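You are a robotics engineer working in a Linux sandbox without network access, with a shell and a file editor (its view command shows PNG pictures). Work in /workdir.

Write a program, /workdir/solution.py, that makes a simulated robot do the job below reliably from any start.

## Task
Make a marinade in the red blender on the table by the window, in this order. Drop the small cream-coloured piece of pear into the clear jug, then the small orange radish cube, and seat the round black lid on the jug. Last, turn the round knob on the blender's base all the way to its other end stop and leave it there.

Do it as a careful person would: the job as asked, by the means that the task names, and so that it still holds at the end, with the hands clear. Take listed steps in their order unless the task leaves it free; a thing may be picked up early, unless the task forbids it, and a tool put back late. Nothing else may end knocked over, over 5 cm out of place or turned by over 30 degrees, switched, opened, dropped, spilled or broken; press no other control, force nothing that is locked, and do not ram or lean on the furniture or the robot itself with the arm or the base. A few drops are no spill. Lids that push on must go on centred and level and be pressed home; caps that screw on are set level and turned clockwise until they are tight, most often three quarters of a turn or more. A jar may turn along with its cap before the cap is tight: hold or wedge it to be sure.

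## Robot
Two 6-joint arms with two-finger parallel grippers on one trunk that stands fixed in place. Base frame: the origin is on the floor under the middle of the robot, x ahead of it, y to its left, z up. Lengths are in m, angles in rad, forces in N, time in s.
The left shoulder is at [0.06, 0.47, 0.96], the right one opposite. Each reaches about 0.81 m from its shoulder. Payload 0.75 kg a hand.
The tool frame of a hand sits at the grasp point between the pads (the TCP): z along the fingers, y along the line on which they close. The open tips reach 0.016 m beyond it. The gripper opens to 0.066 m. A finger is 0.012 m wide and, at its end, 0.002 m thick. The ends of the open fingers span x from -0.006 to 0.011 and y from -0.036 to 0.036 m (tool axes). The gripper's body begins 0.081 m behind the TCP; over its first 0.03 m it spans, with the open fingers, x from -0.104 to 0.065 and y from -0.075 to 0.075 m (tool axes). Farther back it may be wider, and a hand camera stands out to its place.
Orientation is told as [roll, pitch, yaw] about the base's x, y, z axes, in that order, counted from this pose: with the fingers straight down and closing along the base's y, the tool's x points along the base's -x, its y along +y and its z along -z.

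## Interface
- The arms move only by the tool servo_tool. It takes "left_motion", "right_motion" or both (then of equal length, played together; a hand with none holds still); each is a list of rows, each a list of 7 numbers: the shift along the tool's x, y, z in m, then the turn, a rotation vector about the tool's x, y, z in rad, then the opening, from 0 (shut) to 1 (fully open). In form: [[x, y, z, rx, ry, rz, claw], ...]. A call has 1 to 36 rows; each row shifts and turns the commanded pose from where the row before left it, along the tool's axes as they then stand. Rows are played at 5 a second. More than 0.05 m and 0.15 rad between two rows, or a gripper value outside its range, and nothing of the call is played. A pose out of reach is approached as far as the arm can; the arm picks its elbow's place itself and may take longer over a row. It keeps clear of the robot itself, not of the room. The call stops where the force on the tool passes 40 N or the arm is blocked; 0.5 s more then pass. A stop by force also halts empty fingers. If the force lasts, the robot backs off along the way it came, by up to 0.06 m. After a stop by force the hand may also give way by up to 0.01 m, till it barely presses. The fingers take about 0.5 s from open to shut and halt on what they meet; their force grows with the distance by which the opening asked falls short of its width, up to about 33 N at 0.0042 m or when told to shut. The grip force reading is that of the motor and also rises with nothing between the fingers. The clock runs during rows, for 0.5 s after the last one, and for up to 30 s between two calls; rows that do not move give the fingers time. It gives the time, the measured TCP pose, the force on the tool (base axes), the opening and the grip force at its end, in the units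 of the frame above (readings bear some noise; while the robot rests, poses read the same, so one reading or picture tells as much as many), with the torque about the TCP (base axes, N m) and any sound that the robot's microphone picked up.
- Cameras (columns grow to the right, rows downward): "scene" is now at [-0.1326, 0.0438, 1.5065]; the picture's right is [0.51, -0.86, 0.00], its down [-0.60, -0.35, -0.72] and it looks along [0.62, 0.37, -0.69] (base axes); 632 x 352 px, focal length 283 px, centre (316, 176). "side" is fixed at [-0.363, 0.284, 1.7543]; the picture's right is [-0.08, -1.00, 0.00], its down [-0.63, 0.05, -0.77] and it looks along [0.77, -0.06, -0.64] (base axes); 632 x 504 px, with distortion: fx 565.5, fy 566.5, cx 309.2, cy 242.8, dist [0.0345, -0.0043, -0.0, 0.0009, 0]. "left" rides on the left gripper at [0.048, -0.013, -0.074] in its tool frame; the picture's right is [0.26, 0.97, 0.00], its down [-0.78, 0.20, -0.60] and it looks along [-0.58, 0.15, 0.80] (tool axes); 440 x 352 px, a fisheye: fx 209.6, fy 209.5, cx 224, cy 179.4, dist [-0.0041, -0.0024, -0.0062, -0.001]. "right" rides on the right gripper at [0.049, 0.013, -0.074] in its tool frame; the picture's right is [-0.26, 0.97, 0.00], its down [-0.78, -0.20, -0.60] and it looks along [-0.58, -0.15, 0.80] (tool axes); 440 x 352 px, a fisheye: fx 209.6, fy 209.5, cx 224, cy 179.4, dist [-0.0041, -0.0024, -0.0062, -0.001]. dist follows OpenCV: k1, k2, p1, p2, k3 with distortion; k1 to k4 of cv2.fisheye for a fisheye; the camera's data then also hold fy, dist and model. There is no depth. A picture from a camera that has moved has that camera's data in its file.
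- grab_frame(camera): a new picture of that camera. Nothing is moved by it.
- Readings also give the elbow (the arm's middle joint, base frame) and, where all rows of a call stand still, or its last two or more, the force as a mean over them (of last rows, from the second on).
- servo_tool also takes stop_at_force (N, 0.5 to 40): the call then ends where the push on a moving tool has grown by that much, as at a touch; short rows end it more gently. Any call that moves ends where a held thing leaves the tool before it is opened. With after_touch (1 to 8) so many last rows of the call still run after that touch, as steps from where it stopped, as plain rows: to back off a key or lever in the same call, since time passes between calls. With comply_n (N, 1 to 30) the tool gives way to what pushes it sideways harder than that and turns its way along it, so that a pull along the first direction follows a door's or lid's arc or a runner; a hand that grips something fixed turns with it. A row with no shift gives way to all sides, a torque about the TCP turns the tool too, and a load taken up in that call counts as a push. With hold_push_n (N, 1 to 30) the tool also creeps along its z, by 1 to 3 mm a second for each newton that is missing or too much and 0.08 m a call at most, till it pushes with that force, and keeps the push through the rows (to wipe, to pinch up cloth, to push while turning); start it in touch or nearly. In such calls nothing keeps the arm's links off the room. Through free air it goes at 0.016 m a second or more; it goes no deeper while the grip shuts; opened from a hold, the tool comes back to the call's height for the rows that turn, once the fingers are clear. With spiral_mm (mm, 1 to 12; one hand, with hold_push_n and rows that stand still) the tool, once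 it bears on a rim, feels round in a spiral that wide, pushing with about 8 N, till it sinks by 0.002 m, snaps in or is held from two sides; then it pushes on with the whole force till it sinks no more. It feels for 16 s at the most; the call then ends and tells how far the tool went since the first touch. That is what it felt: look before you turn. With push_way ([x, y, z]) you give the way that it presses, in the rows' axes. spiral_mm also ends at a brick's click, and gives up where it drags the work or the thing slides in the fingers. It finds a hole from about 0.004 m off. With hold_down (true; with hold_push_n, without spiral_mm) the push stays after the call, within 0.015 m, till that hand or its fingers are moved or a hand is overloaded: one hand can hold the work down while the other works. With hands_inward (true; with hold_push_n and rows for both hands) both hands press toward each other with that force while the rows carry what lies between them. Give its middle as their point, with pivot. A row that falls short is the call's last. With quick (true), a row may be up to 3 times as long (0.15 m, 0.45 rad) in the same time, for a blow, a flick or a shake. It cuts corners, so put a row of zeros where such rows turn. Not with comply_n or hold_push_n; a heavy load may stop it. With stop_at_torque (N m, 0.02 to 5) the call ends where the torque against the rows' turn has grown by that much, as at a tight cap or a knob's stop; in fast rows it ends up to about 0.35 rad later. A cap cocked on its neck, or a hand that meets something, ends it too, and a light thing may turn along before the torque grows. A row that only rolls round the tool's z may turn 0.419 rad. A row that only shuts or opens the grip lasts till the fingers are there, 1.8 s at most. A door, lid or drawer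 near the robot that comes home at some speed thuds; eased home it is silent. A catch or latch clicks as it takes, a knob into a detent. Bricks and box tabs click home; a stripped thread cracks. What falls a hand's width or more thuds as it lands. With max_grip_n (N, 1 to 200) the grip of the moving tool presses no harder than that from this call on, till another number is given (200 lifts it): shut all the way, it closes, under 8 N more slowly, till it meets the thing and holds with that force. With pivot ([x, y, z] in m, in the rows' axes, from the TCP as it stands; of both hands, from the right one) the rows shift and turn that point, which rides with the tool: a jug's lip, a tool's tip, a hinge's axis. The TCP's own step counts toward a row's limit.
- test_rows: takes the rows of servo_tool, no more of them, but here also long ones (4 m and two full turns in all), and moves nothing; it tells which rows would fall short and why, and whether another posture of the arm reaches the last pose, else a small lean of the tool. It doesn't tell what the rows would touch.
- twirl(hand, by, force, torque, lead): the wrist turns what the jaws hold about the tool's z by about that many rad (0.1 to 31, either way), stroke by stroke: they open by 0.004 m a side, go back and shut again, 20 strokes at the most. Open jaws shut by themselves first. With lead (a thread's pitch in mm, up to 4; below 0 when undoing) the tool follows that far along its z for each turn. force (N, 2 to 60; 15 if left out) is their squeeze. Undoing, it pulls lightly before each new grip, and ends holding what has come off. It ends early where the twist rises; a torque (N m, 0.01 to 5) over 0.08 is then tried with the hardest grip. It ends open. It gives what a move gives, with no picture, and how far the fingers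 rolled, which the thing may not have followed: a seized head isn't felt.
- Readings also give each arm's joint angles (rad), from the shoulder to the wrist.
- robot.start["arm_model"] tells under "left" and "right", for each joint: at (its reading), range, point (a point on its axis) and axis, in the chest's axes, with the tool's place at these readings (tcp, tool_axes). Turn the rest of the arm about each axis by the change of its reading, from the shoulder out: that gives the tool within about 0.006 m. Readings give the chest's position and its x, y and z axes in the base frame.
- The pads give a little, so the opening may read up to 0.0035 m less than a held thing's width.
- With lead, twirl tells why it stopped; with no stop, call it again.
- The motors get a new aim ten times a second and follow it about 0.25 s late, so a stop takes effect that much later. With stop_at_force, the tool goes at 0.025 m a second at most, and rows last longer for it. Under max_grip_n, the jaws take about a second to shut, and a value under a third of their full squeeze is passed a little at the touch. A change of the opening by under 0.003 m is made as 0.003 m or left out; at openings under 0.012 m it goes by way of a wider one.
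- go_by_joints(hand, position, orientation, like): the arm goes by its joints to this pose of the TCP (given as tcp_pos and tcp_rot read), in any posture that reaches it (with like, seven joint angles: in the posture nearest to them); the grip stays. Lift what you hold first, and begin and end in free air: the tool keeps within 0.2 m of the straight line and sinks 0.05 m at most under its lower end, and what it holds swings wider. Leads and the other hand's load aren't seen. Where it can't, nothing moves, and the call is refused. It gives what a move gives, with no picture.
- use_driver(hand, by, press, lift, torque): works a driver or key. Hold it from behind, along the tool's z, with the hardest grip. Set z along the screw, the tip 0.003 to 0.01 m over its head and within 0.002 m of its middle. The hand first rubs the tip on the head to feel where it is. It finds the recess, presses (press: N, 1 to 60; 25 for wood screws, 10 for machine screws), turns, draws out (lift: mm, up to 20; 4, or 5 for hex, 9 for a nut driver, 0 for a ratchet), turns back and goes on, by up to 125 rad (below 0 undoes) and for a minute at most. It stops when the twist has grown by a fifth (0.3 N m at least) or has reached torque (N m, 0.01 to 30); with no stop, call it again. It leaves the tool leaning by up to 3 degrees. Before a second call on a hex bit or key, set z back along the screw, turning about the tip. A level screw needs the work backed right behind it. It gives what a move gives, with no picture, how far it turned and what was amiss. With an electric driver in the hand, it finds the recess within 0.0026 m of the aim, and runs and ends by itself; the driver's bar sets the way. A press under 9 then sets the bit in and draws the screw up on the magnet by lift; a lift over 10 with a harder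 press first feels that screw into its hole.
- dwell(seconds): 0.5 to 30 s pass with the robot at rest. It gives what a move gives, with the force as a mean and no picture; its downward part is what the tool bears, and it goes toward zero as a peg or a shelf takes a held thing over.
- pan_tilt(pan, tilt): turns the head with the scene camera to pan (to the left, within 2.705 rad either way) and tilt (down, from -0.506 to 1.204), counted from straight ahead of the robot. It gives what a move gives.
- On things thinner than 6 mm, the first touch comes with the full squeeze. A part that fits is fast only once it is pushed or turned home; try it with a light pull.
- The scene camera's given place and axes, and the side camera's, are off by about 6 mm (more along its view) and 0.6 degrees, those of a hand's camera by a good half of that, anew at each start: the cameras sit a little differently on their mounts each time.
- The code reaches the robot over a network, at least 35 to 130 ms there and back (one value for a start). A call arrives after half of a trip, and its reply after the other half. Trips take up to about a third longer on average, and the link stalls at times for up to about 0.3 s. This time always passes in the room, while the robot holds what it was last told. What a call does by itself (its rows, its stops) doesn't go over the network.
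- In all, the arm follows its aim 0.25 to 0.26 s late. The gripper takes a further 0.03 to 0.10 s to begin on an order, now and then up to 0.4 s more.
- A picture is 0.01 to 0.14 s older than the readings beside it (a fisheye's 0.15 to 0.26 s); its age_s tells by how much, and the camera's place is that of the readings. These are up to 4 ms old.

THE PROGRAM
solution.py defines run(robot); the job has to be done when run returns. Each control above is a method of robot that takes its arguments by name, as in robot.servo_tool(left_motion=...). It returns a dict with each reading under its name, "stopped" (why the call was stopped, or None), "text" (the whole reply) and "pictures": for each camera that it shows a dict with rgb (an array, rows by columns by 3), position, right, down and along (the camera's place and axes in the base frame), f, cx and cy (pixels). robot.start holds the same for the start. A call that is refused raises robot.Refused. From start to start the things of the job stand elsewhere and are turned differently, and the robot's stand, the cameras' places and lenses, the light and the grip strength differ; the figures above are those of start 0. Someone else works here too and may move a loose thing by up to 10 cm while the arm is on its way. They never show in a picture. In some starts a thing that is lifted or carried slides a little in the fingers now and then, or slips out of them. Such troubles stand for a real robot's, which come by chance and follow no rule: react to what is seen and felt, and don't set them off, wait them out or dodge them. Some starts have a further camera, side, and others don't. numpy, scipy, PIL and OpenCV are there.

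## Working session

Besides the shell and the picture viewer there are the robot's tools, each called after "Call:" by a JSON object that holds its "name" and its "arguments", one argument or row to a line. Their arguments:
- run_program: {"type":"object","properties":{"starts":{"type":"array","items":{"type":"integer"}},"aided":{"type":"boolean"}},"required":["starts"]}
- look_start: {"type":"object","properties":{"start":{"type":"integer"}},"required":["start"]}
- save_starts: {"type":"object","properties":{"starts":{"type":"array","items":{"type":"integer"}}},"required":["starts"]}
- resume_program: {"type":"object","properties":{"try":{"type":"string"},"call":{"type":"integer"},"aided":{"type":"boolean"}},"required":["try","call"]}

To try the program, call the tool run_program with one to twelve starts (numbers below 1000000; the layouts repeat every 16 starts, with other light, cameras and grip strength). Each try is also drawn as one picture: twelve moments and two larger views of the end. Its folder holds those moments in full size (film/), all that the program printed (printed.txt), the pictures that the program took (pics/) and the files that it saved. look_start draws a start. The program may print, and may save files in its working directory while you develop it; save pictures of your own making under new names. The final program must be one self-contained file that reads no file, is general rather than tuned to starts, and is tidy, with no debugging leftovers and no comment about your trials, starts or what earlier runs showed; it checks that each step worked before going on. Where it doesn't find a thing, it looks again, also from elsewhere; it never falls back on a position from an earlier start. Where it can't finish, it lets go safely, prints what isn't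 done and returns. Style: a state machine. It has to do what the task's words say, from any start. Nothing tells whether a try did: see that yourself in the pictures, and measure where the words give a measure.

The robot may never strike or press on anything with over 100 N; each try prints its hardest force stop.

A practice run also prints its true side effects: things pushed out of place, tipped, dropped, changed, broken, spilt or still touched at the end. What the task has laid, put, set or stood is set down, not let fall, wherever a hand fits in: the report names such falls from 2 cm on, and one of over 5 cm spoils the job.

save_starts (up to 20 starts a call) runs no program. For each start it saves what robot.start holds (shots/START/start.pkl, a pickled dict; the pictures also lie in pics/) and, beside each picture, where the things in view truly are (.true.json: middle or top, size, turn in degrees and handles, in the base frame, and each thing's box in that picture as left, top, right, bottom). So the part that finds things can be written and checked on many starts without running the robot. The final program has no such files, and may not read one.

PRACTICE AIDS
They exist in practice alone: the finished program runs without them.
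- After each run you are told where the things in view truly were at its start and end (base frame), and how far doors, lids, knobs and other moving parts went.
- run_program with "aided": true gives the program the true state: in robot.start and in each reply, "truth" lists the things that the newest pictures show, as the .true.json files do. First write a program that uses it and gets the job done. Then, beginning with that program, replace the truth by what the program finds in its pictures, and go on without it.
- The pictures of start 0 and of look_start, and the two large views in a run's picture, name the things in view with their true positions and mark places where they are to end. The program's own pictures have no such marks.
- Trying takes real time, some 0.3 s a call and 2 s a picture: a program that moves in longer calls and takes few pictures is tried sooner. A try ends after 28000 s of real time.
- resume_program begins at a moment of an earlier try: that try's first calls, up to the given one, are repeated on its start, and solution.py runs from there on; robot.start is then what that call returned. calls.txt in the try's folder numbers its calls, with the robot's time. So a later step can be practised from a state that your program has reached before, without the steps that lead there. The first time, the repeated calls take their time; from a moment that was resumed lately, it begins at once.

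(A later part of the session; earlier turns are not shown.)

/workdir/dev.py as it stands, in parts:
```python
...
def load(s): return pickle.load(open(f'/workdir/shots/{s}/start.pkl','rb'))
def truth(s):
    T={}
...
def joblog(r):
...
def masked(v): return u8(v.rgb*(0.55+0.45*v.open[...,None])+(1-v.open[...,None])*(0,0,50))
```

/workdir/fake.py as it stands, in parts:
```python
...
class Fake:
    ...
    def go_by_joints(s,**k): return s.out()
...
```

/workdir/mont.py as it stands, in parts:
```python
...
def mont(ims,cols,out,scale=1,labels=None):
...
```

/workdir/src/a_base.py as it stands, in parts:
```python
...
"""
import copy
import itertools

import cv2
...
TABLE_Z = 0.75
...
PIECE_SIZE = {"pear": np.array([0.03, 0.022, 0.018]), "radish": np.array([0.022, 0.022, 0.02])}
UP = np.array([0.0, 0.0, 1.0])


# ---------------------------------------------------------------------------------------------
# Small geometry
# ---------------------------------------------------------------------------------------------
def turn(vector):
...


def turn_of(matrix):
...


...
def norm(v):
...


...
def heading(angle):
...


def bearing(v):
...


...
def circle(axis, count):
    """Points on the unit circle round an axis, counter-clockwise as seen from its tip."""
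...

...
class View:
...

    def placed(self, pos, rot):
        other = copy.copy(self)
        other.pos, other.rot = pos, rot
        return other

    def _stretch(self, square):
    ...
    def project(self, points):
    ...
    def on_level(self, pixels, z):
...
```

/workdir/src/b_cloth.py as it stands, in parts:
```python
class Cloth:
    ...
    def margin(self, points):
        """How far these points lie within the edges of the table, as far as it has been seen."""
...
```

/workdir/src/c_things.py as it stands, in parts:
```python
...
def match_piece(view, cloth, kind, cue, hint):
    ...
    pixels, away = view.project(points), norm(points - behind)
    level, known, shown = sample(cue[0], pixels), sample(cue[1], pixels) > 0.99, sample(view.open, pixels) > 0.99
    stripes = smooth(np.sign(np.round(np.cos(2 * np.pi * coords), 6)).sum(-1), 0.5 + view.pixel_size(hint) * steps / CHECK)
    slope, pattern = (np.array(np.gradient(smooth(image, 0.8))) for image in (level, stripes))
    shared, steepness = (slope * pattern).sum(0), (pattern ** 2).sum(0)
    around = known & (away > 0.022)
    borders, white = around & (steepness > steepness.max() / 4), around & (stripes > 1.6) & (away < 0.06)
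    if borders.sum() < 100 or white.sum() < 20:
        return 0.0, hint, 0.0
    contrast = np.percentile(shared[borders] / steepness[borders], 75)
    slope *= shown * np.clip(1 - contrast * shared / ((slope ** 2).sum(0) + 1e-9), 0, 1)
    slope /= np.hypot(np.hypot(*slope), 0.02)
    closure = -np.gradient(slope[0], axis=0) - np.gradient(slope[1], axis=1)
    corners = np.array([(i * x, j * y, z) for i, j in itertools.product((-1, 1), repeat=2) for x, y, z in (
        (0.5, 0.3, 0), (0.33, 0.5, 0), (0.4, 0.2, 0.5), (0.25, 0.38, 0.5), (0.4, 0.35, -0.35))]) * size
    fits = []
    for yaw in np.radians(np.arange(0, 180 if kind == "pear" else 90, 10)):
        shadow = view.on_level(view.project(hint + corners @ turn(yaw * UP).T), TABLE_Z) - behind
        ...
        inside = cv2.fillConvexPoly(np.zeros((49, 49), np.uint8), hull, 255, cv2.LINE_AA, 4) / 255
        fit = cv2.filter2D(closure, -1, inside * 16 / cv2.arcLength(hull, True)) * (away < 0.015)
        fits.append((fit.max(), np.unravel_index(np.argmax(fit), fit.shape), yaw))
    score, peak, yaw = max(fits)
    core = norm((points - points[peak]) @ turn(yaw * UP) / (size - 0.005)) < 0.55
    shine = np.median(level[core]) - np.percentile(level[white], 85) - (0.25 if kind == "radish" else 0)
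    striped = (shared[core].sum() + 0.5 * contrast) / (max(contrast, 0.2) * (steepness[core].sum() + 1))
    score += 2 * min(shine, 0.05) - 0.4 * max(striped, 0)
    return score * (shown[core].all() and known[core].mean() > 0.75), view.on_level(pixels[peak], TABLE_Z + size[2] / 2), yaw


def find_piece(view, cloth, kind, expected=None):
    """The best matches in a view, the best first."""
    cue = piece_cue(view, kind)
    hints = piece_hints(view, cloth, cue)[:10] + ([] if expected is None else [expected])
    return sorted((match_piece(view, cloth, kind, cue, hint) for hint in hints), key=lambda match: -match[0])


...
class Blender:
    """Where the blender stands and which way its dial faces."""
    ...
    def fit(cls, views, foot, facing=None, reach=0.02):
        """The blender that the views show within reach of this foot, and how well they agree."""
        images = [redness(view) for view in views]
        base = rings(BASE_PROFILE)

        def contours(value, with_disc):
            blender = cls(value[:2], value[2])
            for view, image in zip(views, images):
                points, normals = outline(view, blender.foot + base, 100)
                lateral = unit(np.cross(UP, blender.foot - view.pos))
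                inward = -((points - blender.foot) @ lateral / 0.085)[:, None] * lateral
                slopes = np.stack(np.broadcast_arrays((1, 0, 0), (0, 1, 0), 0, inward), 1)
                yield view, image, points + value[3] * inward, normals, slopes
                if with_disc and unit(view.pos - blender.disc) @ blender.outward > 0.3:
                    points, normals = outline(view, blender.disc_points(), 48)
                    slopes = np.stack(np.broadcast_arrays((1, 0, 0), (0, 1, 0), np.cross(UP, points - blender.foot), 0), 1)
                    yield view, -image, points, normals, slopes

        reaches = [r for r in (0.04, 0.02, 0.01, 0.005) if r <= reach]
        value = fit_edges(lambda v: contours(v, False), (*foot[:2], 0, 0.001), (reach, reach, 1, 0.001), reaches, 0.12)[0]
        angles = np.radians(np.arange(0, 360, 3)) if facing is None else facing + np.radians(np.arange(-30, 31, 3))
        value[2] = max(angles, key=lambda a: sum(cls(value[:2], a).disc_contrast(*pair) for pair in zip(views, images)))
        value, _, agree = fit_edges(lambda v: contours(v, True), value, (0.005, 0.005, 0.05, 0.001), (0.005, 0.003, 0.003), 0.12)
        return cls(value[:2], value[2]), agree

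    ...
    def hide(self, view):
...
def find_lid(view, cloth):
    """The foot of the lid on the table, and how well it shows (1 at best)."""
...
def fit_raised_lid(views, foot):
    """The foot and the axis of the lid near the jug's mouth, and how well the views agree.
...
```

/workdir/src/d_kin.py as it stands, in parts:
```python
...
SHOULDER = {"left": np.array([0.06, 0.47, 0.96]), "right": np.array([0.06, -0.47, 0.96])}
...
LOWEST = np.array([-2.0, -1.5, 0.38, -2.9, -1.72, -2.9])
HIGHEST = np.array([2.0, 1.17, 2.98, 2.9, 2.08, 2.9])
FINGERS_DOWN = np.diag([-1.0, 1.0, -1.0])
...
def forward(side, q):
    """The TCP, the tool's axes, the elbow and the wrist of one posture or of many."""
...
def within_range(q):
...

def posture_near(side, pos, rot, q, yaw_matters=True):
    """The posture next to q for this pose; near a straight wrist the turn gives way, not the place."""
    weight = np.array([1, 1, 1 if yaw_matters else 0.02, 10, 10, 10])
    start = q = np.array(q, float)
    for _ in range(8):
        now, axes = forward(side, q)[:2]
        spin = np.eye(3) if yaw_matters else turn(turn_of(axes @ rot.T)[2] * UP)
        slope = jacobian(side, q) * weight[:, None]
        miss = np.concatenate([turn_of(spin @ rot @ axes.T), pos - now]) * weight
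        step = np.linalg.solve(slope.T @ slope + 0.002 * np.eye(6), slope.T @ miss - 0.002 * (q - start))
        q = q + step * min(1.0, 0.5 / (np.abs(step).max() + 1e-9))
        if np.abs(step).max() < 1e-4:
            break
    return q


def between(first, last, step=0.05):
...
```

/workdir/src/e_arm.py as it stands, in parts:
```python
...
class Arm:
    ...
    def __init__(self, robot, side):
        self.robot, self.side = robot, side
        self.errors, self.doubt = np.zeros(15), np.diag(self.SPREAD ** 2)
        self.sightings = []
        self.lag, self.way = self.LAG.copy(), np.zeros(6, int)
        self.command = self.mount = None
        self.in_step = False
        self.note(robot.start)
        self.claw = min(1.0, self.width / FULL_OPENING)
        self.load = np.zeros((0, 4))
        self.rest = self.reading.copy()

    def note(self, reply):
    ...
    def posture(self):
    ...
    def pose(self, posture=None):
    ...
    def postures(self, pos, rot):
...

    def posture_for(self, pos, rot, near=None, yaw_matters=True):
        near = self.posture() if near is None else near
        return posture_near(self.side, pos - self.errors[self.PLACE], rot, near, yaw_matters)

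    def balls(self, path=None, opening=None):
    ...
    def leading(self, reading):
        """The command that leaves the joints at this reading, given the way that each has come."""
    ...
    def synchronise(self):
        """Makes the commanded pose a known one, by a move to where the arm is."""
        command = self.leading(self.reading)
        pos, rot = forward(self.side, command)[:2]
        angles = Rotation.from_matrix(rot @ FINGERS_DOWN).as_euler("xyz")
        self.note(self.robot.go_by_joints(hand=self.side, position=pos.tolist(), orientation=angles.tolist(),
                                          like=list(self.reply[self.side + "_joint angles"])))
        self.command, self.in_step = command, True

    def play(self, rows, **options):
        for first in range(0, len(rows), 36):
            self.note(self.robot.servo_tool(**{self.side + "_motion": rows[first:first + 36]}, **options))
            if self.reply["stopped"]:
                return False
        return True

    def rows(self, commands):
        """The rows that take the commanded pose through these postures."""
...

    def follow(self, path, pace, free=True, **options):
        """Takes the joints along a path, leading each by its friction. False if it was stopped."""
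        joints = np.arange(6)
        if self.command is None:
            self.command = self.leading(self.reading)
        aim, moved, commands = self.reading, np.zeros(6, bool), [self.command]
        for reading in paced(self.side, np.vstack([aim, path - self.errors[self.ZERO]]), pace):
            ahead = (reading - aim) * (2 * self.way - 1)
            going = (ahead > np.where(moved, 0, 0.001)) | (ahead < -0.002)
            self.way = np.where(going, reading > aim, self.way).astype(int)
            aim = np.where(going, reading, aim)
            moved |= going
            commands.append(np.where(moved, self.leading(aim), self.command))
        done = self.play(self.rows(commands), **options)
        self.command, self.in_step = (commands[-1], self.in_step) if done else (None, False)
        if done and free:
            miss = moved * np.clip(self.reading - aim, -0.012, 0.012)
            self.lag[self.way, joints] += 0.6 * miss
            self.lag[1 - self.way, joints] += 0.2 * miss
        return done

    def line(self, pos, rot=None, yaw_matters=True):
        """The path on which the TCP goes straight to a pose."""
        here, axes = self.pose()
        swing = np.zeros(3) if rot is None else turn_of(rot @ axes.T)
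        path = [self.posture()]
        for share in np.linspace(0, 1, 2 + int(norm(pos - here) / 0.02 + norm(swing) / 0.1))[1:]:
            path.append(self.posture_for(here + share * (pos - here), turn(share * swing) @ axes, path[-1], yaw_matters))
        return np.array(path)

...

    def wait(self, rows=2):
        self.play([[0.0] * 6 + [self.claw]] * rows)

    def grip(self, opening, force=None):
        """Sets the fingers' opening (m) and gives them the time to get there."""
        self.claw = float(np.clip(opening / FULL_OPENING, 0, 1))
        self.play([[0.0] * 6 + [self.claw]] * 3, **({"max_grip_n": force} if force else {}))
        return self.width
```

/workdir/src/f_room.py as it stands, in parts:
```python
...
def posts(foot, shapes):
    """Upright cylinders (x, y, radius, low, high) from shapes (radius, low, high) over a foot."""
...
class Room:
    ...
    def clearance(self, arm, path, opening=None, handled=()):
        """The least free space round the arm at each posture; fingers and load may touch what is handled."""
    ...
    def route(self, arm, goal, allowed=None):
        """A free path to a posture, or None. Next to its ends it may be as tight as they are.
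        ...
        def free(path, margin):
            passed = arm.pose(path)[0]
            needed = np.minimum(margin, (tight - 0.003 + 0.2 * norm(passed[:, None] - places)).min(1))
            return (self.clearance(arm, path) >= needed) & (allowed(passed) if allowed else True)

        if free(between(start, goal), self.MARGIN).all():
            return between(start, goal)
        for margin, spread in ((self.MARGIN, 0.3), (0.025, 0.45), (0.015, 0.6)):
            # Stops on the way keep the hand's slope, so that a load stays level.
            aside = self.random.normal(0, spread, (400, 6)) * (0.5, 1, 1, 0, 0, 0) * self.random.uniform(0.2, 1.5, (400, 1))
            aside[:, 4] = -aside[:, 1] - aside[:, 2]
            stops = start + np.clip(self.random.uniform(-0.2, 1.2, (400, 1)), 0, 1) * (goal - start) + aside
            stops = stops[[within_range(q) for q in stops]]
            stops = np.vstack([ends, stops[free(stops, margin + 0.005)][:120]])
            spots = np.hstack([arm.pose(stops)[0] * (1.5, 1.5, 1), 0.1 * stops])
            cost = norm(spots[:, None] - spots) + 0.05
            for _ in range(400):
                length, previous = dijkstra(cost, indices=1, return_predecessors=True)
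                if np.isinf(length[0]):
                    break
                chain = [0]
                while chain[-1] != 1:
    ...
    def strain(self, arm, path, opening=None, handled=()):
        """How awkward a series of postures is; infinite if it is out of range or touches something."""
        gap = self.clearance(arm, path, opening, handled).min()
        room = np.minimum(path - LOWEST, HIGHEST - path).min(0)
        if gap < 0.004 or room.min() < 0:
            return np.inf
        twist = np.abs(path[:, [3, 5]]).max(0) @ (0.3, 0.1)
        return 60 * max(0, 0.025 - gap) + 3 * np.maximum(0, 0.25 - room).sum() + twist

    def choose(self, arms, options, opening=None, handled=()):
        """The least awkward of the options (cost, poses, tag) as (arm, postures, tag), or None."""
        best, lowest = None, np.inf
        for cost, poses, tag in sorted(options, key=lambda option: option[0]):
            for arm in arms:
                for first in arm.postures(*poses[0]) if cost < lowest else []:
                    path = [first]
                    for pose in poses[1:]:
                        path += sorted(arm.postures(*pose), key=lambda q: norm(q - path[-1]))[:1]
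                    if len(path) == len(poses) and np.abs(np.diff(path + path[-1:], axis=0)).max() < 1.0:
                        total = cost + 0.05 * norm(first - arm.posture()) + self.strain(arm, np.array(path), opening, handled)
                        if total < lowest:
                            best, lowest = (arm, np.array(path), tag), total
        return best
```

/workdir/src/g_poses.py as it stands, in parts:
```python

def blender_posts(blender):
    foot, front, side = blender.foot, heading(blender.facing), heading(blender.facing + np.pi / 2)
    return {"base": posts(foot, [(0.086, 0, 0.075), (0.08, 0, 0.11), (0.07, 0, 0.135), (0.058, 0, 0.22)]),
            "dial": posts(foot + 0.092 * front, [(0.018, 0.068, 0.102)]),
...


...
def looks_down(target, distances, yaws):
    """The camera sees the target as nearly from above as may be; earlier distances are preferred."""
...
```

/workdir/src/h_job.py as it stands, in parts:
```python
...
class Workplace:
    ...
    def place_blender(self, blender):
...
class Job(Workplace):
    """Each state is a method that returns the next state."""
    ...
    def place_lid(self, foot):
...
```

View /workdir/pics/m.jpg

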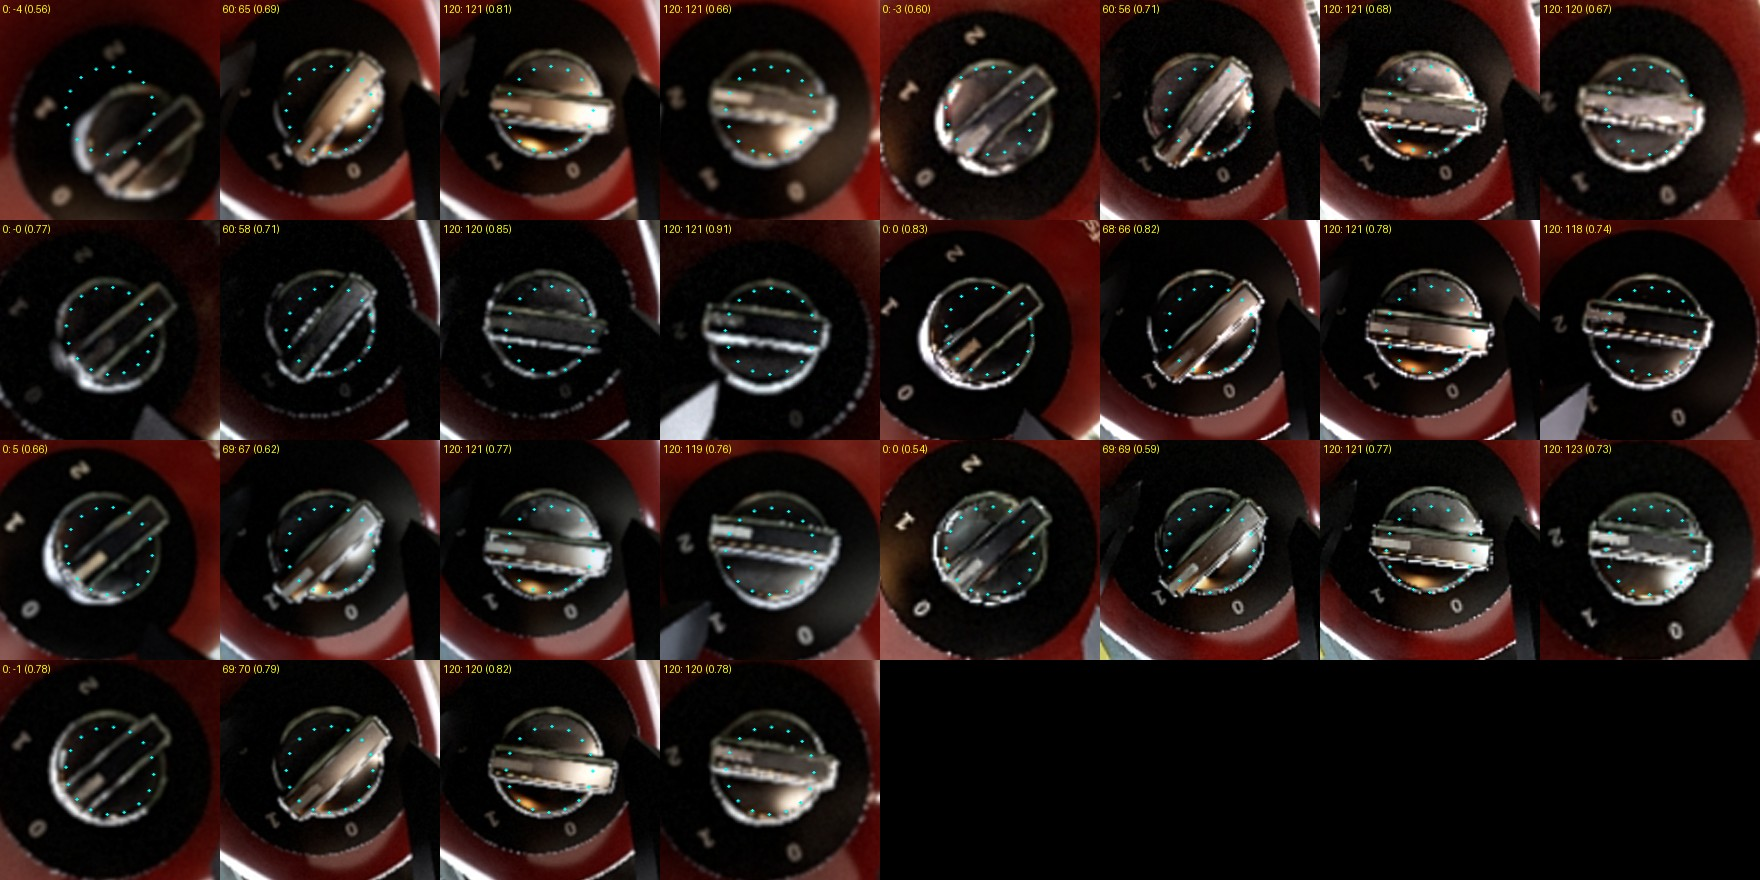

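```bash
cd /workdir
cat > t_n.py <<'E'
from fake import *
L,cl=joblog('015_start12'); print([(e['tag'],e['v'].registered) for e in L])
job=Job(Fake(12)); job.cloth=cl; e=L[-1]; job.place_blender(Blender(*e['blender'])); job.place_lid(truth(12)['lid'])
arm=job.arms[0]; (p,R),w=e['arms']['left']; print('postures',arm.postures(p,R),p)
arm.reading=arm.postures(p,R)[0]
spots=job.spots(); front=job.blender.foot+0.2*heading(job.blender.facing)
cost=(norm(spots-front)+2*np.maximum(0,0.08-cl.margin(spots))+3*np.maximum(0,norm(spots-SHOULDER['left'])-0.58)); spots=spots[np.argsort(cost)[:12]]
for roll in np.radians([0,80,-80]):
    ch=job.room.choose([arm],[(c+0.1*r,po,t) for r,s in enumerate(spots) for c,po,t in looks_down(s,(0.28,0.22),[bearing(s-SHOULDER['left'])+roll])])
    g=ch[1][0]; t0=time.time(); path=job.room.route(arm,g)
    print(np.degrees(roll),g,arm.pose(g)[0],job.room.clearance(arm,np.array([arm.posture(),g])),path is not None,time.time()-t0)
    print(job.room.clearance(arm,between(arm.posture(),g,0.15)).round(3))
for r in ['014_start2']+['015_start%d'%s for s in (0,3,4,5,7,8)]:
    L,cl=joblog(r); o=[]
    for e in L:
        sd=e['tag'].split()[0]
        if sd!='scene' and e['v'].registered:
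            (p,R),w=e['arms'][sd]; o.append(((e['v'].pos-p)@R*1000,e['tag']))
    m=np.median([a for a,t in o if t.startswith('left')],0); print(r,['%s %.1f'%(t.split()[1][:6],norm(a-m)) for a,t in o if t.startswith('left')])
E
python3 t_n.py
```

```text
[('scene survey', False), ('left calibrate', True), ('left calibrate', True)]
postures [array([ 0.6202, -0.0674,  2.0925, -0.3257,  1.285 , -1.0262]), array([ 0.6202, -0.0674,  2.0925,  2.8159, -1.285 ,  2.1154])] [0.3233 0.5827 0.9439]
0.0 [ 0.3744 -0.3393  2.3489  0.      1.132  -0.    ] [0.2721 0.5533 0.9356] [0.0376 0.0241] True 0.06859040260314941
[0.038 0.032 0.019 0.012 0.012 0.019 0.032 0.024]
80.0 [ 0.6273 -0.069   2.0951 -0.3308  1.281  -1.0215] [0.3231 0.584  0.9439] [0.0376 0.039 ] True 0.002976655960083008
[0.038 0.039]
-80.0 [-0.5308 -0.0402  2.0616  0.3317  1.2831  1.0298] [0.3414 0.3771 0.9439] [0.0376 0.0277] True 5.129648685455322
[ 0.038  0.016 -0.014 -0.037 -0.037 -0.035 -0.042 -0.043 -0.042 -0.038 -0.037 -0.028 -0.004  0.003  0.028]
014_start2 ['calibr 1.0', 'calibr 0.6', 'calibr 1.0', 'look_d 0.9', 'pick_l 1.5', 'pick_l 1.4', 'turn_d 0.1', 'turn_d 0.5', 'turn_d 0.3', 'turn_d 0.7']
015_start0 ['calibr 3.9', 'calibr 1.2', 'calibr 0.4', 'look_d 2.7', 'pick_l 1.1', 'pick_l 2.1', 'turn_d 0.6', 'turn_d 0.6', 'turn_d 0.8']
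015_start3 ['calibr 2.6', 'calibr 1.2', 'calibr 1.0', 'look_d 1.1', 'pick_l 1.1', 'pick_l 1.2', 'turn_d 0.0', 'turn_d 0.4', 'turn_d 0.3']
015_start4 ['calibr 6.0', 'calibr 2.9', 'calibr 1.6', 'look_d 2.2', 'pick_l 0.5', 'pick_l 0.4', 'turn_d 1.4', 'turn_d 1.7', 'turn_d 2.1']
015_start5 ['calibr 4.4', 'calibr 0.8', 'calibr 1.3', 'look_d 1.1', 'pick_l 1.3', 'pick_l 0.9', 'seat_l 3.9', 'turn_d 1.2', 'turn_d 0.7', 'turn_d 0.4', 'turn_d 0.4']
015_start7 ['calibr 3.5', 'calibr 0.5', 'calibr 1.5', 'look_d 1.0', 'pick_l 0.5', 'turn_d 1.0', 'turn_d 0.6', 'turn_d 0.6', 'turn_d 1.1']
015_start8 ['calibr 4.0', 'calibr 2.9', 'calibr 2.1', 'look_d 1.0', 'pick_l 0.3', 'pick_l 0.6', 'turn_d 0.8', 'turn_d 0.8', 'turn_d 0.6', 'turn_d 0.5']
```

```bash
cd /workdir && cp -r src src_draft1 && python3 - <<'E'
def sub(p,a,b):
    s=open(p).read(); assert a in s,(p,a); open(p,'w').write(s.replace(a,b))
# base
sub('src/a_base.py','import copy\nimport itertools\n','import contextlib\nimport copy\nimport itertools\nfrom collections import namedtuple\n')
sub('src/a_base.py','UP = np.array([0.0, 0.0, 1.0])\n','UP = np.array([0.0, 0.0, 1.0])\n\nMatch = namedtuple("Match", "score centre yaw")\nPlan = namedtuple("Plan", "cost arm path poses tag")\n')
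sub('src/a_base.py','''    def placed(self, pos, rot):
        other = copy.copy(self)
        other.pos, other.rot = pos, rot
        return other
''','''    def placed(self, pos, rot):
        other = copy.copy(self)
        other.pos, other.rot, other.open = pos, rot, self.open.copy()
        return other
''')
# things
p='src/c_things.py'
sub(p,'        return 0.0, hint, 0.0\n','        return Match(0.0, hint, 0.0)\n')
sub(p,'''    return score * (shown[core].all() and known[core].mean() > 0.75), view.on_level(pixels[peak], TABLE_Z + size[2] / 2), yaw
''','''    score *= shown[core].all() and known[core].mean() > 0.75
    return Match(score, view.on_level(pixels[peak], TABLE_Z + size[2] / 2), yaw)
''')
sub(p,'key=lambda match: -match[0])','key=lambda match: -match.score)')
sub(p,'facing + np.radians(np.arange(-30, 31, 3))','facing + np.radians([0, 3, -3, 6, -6, 9, -9])')
# arm
p='src/e_arm.py'
sub(p,"        self.in_step = False\n","")
sub(p,'''        command = self.leading(self.reading)
        pos, rot = forward(self.side, command)[:2]
        angles = Rotation.from_matrix(rot @ FINGERS_DOWN).as_euler("xyz")
        self.note(self.robot.go_by_joints(hand=self.side, position=pos.tolist(), orientation=angles.tolist(),
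                                          like=list(self.reply[self.side + "_joint angles"])))
        self.command, self.in_step = command, True
''','''        self.command = self.leading(self.reading)
        pos, rot = forward(self.side, self.command)[:2]
        angles = Rotation.from_matrix(rot @ FINGERS_DOWN).as_euler("xyz")
        with contextlib.suppress(self.robot.Refused):
            self.note(self.robot.go_by_joints(hand=self.side, position=pos.tolist(), orientation=angles.tolist(),
                                              like=list(self.reply[self.side + "_joint angles"])))
''')
sub(p,'''            if self.reply["stopped"]:
                return False
''','''            if self.reply["stopped"]:
                self.command = None
                return False
''')
sub(p,"def follow(self, path, pace, free=True, **options):","def follow(self, path, pace, free=True):")
sub(p,'''            self.command = self.leading(self.reading)
        aim, moved''','''            self.synchronise()
        aim, moved''')
sub(p,'''        done = self.play(self.rows(commands), **options)
        self.command, self.in_step = (commands[-1], self.in_step) if done else (None, False)
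''','''        self.command = commands[-1]
        done = self.play(self.rows(commands))
''')
sub(p,"def line(self, pos, rot=None, yaw_matters=True):","def line(self, pos, rot):")
sub(p,"swing = np.zeros(3) if rot is None else turn_of(rot @ axes.T)","swing = turn_of(rot @ axes.T)")
sub(p,"turn(share * swing) @ axes, path[-1], yaw_matters))","turn(share * swing) @ axes, path[-1]))")
sub(p,'''    def posture_for(self, pos, rot, near=None, yaw_matters=True):
        near = self.posture() if near is None else near
        return posture_near(self.side, pos - self.errors[self.PLACE], rot, near, yaw_matters)
''','''    def posture_for(self, pos, rot, near):
        return posture_near(self.side, pos - self.errors[self.PLACE], rot, near)
''')
sub(p,'''    def wait(self, rows=2):
        self.play([[0.0] * 6 + [self.claw]] * rows)
''','''    def wait(self):
        self.play([[0.0] * 6 + [self.claw]])
''')
sub(p,'''        return self.width
''','''        return self.width

    def holds(self):
        return self.claw == 0 and self.width > 0.012
''')
p='src/d_kin.py'
sub(p,"def posture_near(side, pos, rot, q, yaw_matters=True):","def posture_near(side, pos, rot, q):")
sub(p,"np.array([1, 1, 1 if yaw_matters else 0.02, 10, 10, 10])","np.array([1, 1, 1, 10, 10, 10])")
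sub(p,"        spin = np.eye(3) if yaw_matters else turn(turn_of(axes @ rot.T)[2] * UP)\n","")
sub(p,"turn_of(spin @ rot @ axes.T)","turn_of(rot @ axes.T)")
# room
p='src/f_room.py'
sub(p,'''            stops = stops[[within_range(q) for q in stops]]
''','''            stops = stops[[within_range(q) for q in stops]] if len(arm.load) else np.clip(stops, LOWEST, HIGHEST)
''')
sub(p,"# Stops on the way keep the hand's slope, so that a load stays level.","# Stops on the way keep the hand's slope as far as they can, and always with a load.")
s=open(p).read()
a=s.index("        twist = np.abs(path[:, [3, 5]])"); b=s.index("def blender_posts")
s=s[:a]+'''        twist = np.abs(path[:, [3, 5]]).max(0) @ (0.3, 0.1)
        stretch = 2 * max(0, 1.0 - path[:, 2].min())
        return 60 * max(0, 0.025 - gap) + 3 * np.maximum(0, 0.25 - room).sum() + twist + stretch

    def plans(self, arm, options, opening=None, handled=()):
        """The ways in which the arm can take these options (cost, poses, tag), the least awkward first."""
        found = []
        for cost, poses, tag in sorted(options, key=lambda option: option[0]):
            while found and found[0].cost <= cost:
                yield found.pop(0)
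            for first in arm.postures(*poses[0]):
                path = [first]
                for pose in poses[1:]:
                    path += sorted(arm.postures(*pose), key=lambda q: norm(q - path[-1]))[:1]
                if len(path) == len(poses) and np.abs(np.diff(path + path[-1:], axis=0)).max() < 1.0:
                    total = cost + 0.05 * norm(first - arm.posture()) + self.strain(arm, np.array(path), opening, handled)
                    if np.isfinite(total):
                        found.append(Plan(total, arm, np.array(path), poses, tag))
                        found.sort(key=lambda plan: plan.cost)
        yield from found

    def best(self, arm, options, opening=None, handled=()):
        return next(self.plans(arm, options, opening, handled), None)


'''+s[b:]
open(p,'w').write(s)
E
grep -n "def blender_posts" -B3 -A12 src/*.py | head -40
```

```text
src/g_poses.py-1-
src/g_poses.py-2-
src/g_poses.py:3:def blender_posts(blender):
src/g_poses.py-4-    foot, front, side = blender.foot, heading(blender.facing), heading(blender.facing + np.pi / 2)
src/g_poses.py-5-    return {"base": posts(foot, [(0.086, 0, 0.075), (0.08, 0, 0.11), (0.07, 0, 0.135), (0.058, 0, 0.22)]),
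src/g_poses.py-6-            "dial": posts(foot + 0.092 * front, [(0.018, 0.068, 0.102)]),
src/g_poses.py-7-            "jug": posts(foot, [(0.063, 0.22, 0.28), (0.069, 0.28, 0.355)]),
src/g_poses.py-8-            "handle": np.concatenate([posts(foot + reach * side, [(0.02, 0.215, 0.34)]) for reach in (0.08, 0.104)])}
src/g_poses.py-9-
src/g_poses.py-10-
src/g_poses.py-11-def lid_posts(foot):
src/g_poses.py-12-    return posts(foot, [(0.072, 0, 0.024), (0.026, 0, 0.04)])
src/g_poses.py-13-
src/g_poses.py-14-
src/g_poses.py-15-# ---------------------------------------------------------------------------------------------Traceback (most recent call last):
  File "<stdin>", line 87, in <module>
ValueError: substring not found
```

```bash
cd /workdir && diff -rq src src_draft1; python3 - <<'E'
p='src/f_room.py'
s=open(p).read()
if 'def plans' not in s:
    a=s.index("        twist = np.abs(path[:, [3, 5]])")
    s=s[:a]+'''        twist = np.abs(path[:, [3, 5]]).max(0) @ (0.3, 0.1)
        stretch = 2 * max(0, 1.0 - path[:, 2].min())
        return 60 * max(0, 0.025 - gap) + 3 * np.maximum(0, 0.25 - room).sum() + twist + stretch

    def plans(self, arm, options, opening=None, handled=()):
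        """The ways in which the arm can take these options (cost, poses, tag), the least awkward first."""
        found = []
        for cost, poses, tag in sorted(options, key=lambda option: option[0]):
            while found and found[0].cost <= cost:
                yield found.pop(0)
            for first in arm.postures(*poses[0]):
                path = [first]
                for pose in poses[1:]:
                    path += sorted(arm.postures(*pose), key=lambda q: norm(q - path[-1]))[:1]
                if len(path) == len(poses) and np.abs(np.diff(path + path[-1:], axis=0)).max() < 1.0:
                    total = cost + 0.05 * norm(first - arm.posture()) + self.strain(arm, np.array(path), opening, handled)
                    if np.isfinite(total):
                        found.append(Plan(total, arm, np.array(path), poses, tag))
                        found.sort(key=lambda plan: plan.cost)
        yield from found

    def best(self, arm, options, opening=None, handled=()):
        return next(self.plans(arm, options, opening, handled), None)
'''
    open(p,'w').write(s)
E
diff src/f_room.py src_draft1/f_room.py | head -20; diff src/e_arm.py src_draft1/e_arm.py | grep -c .
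```

```text
Files src/a_base.py and src_draft1/a_base.py differ
Files src/c_things.py and src_draft1/c_things.py differ
Files src/d_kin.py and src_draft1/d_kin.py differ
Files src/e_arm.py and src_draft1/e_arm.py differ
Files src/f_room.py and src_draft1/f_room.py differ
68c68
<             # Stops on the way keep the hand's slope as far as they can, and always with a load.
---
>             # Stops on the way keep the hand's slope, so that a load stays level.
72c72
<             stops = stops[[within_range(q) for q in stops]] if len(arm.load) else np.clip(stops, LOWEST, HIGHEST)
---
>             stops = stops[[within_range(q) for q in stops]]
97,98c97
<         stretch = 2 * max(0, 1.0 - path[:, 2].min())
<         return 60 * max(0, 0.025 - gap) + 3 * np.maximum(0, 0.25 - room).sum() + twist + stretch
---
>         return 60 * max(0, 0.025 - gap) + 3 * np.maximum(0, 0.25 - room).sum() + twist
100,102c99,101
<     def plans(self, arm, options, opening=None, handled=()):
<         """The ways in which the arm can take these options (cost, poses, tag), the least awkward first."""
<         found = []
---
>     def choose(self, arms, options, opening=None, handled=()):
>         """The least awkward of the options (cost, poses, tag) as (arm, postures, tag), or None."""
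61
```

```bash
cd /workdir && cat > t_o.py <<'E'
from dev import *
ims=[];lab=[]
for r in ['014_start2']+['015_start%d'%s for s in (0,1,3,4,5,7,8)]:
    L,cl=joblog(r)
    for i,e in enumerate(L):
        if e['tag']=='scene pick_lid':
            h=L[i-1]; j=max(k for k in range(i) if L[k]['stack'][0]=='look_down'); v=L[j]['v']; Blender(*e['blender']).hide(v); foot,ag=find_lid(v,cl)
            f,a,g=fit_raised_lid([h['v']],foot); f2,a2,g2=fit_raised_lid([h['v'],e['v']],foot); f3,g3=find_lid(h['v'],cl)
            t=[t for t in h['truth'] if 'lid' in t['name']]
            print(r,'%.2f'%ag,'hand',((f-foot)*1000).round(1),'%.2f'%g,'both',((f2-foot)*1000).round(1),'%.2f'%g2,'find_lid',((f3-foot)*1000).round(1),'%.2f'%g3,t and t[0]['centre'])
            im=masked(h['v']).copy()
            for u in h['v'].project(foot+0.024*UP+0.072*circle(UP,60)): cv2.circle(im,(int(u[0]),int(u[1])),1,(0,255,255),-1)
            ims.append(im); lab.append(r)
mont(ims,5,'pics/m.jpg',labels=lab)
E
python3 t_o.py
```

```text
014_start2 0.75 hand [-0.4  0.9 -1.1] 0.82 both [-0.4  1.2 -1.1] 0.66 find_lid [ 5.5 -1.3  0. ] 0.66 [0.493, 0.302, 0.769]
015_start0 0.82 hand [-0.7  1.6 -0.9] 0.48 both [ 0.3  0.3 -1.3] 0.41 find_lid [302.9 383.1   0. ] 0.27 [0.354, 0.336, 0.769]
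015_start1 0.77 hand [-2.6  0.1  6.6] 0.34 both [-2.2 -0.6  5.5] 0.11 find_lid [296.5 255.3   0. ] 0.10 [0.506, 0.397, 0.769]
015_start1 0.81 hand [ 3.3 -0.5 -1.8] 0.42 both [ 0.8  1.5 -0.2] 0.43 find_lid [354.6 161.4   0. ] 0.24 [0.506, 0.397, 0.769]
015_start3 0.85 hand [ 1.2 -0.6 -0.9] 0.25 both [-0.5 -1.  -4.4] 0.38 find_lid [276.6 314.8   0. ] 0.12 [0.366, 0.342, 0.769]
015_start4 0.80 hand [ 0.9 -0.3 -0.7] 0.85 both [-0.3 -0.3 -0.6] 0.74 find_lid [ 4.5 -2.   0. ] 0.72 [0.403, 0.323, 0.769]
015_start5 0.85 hand [ 0.   0.1 -1.3] 0.45 both [-1.   1.1 -1. ] 0.44 find_lid [311.4 375.    0. ] 0.25 [0.317, 0.335, 0.769]
015_start7 0.86 hand [ 1.4 -0.9 -0.5] 0.76 both [-2.2  2.5 -1.2] 0.45 find_lid [ 5.2 -9.5  0. ] 0.46 [0.336, 0.303, 0.769]
015_start8 0.87 hand [ 0.3  1.2 -0.5] 0.71 both [-0.7 -0.4 -0. ] 0.69 find_lid [2.1 0.6 0. ] 0.78 [0.413, 0.534, 0.769]
```

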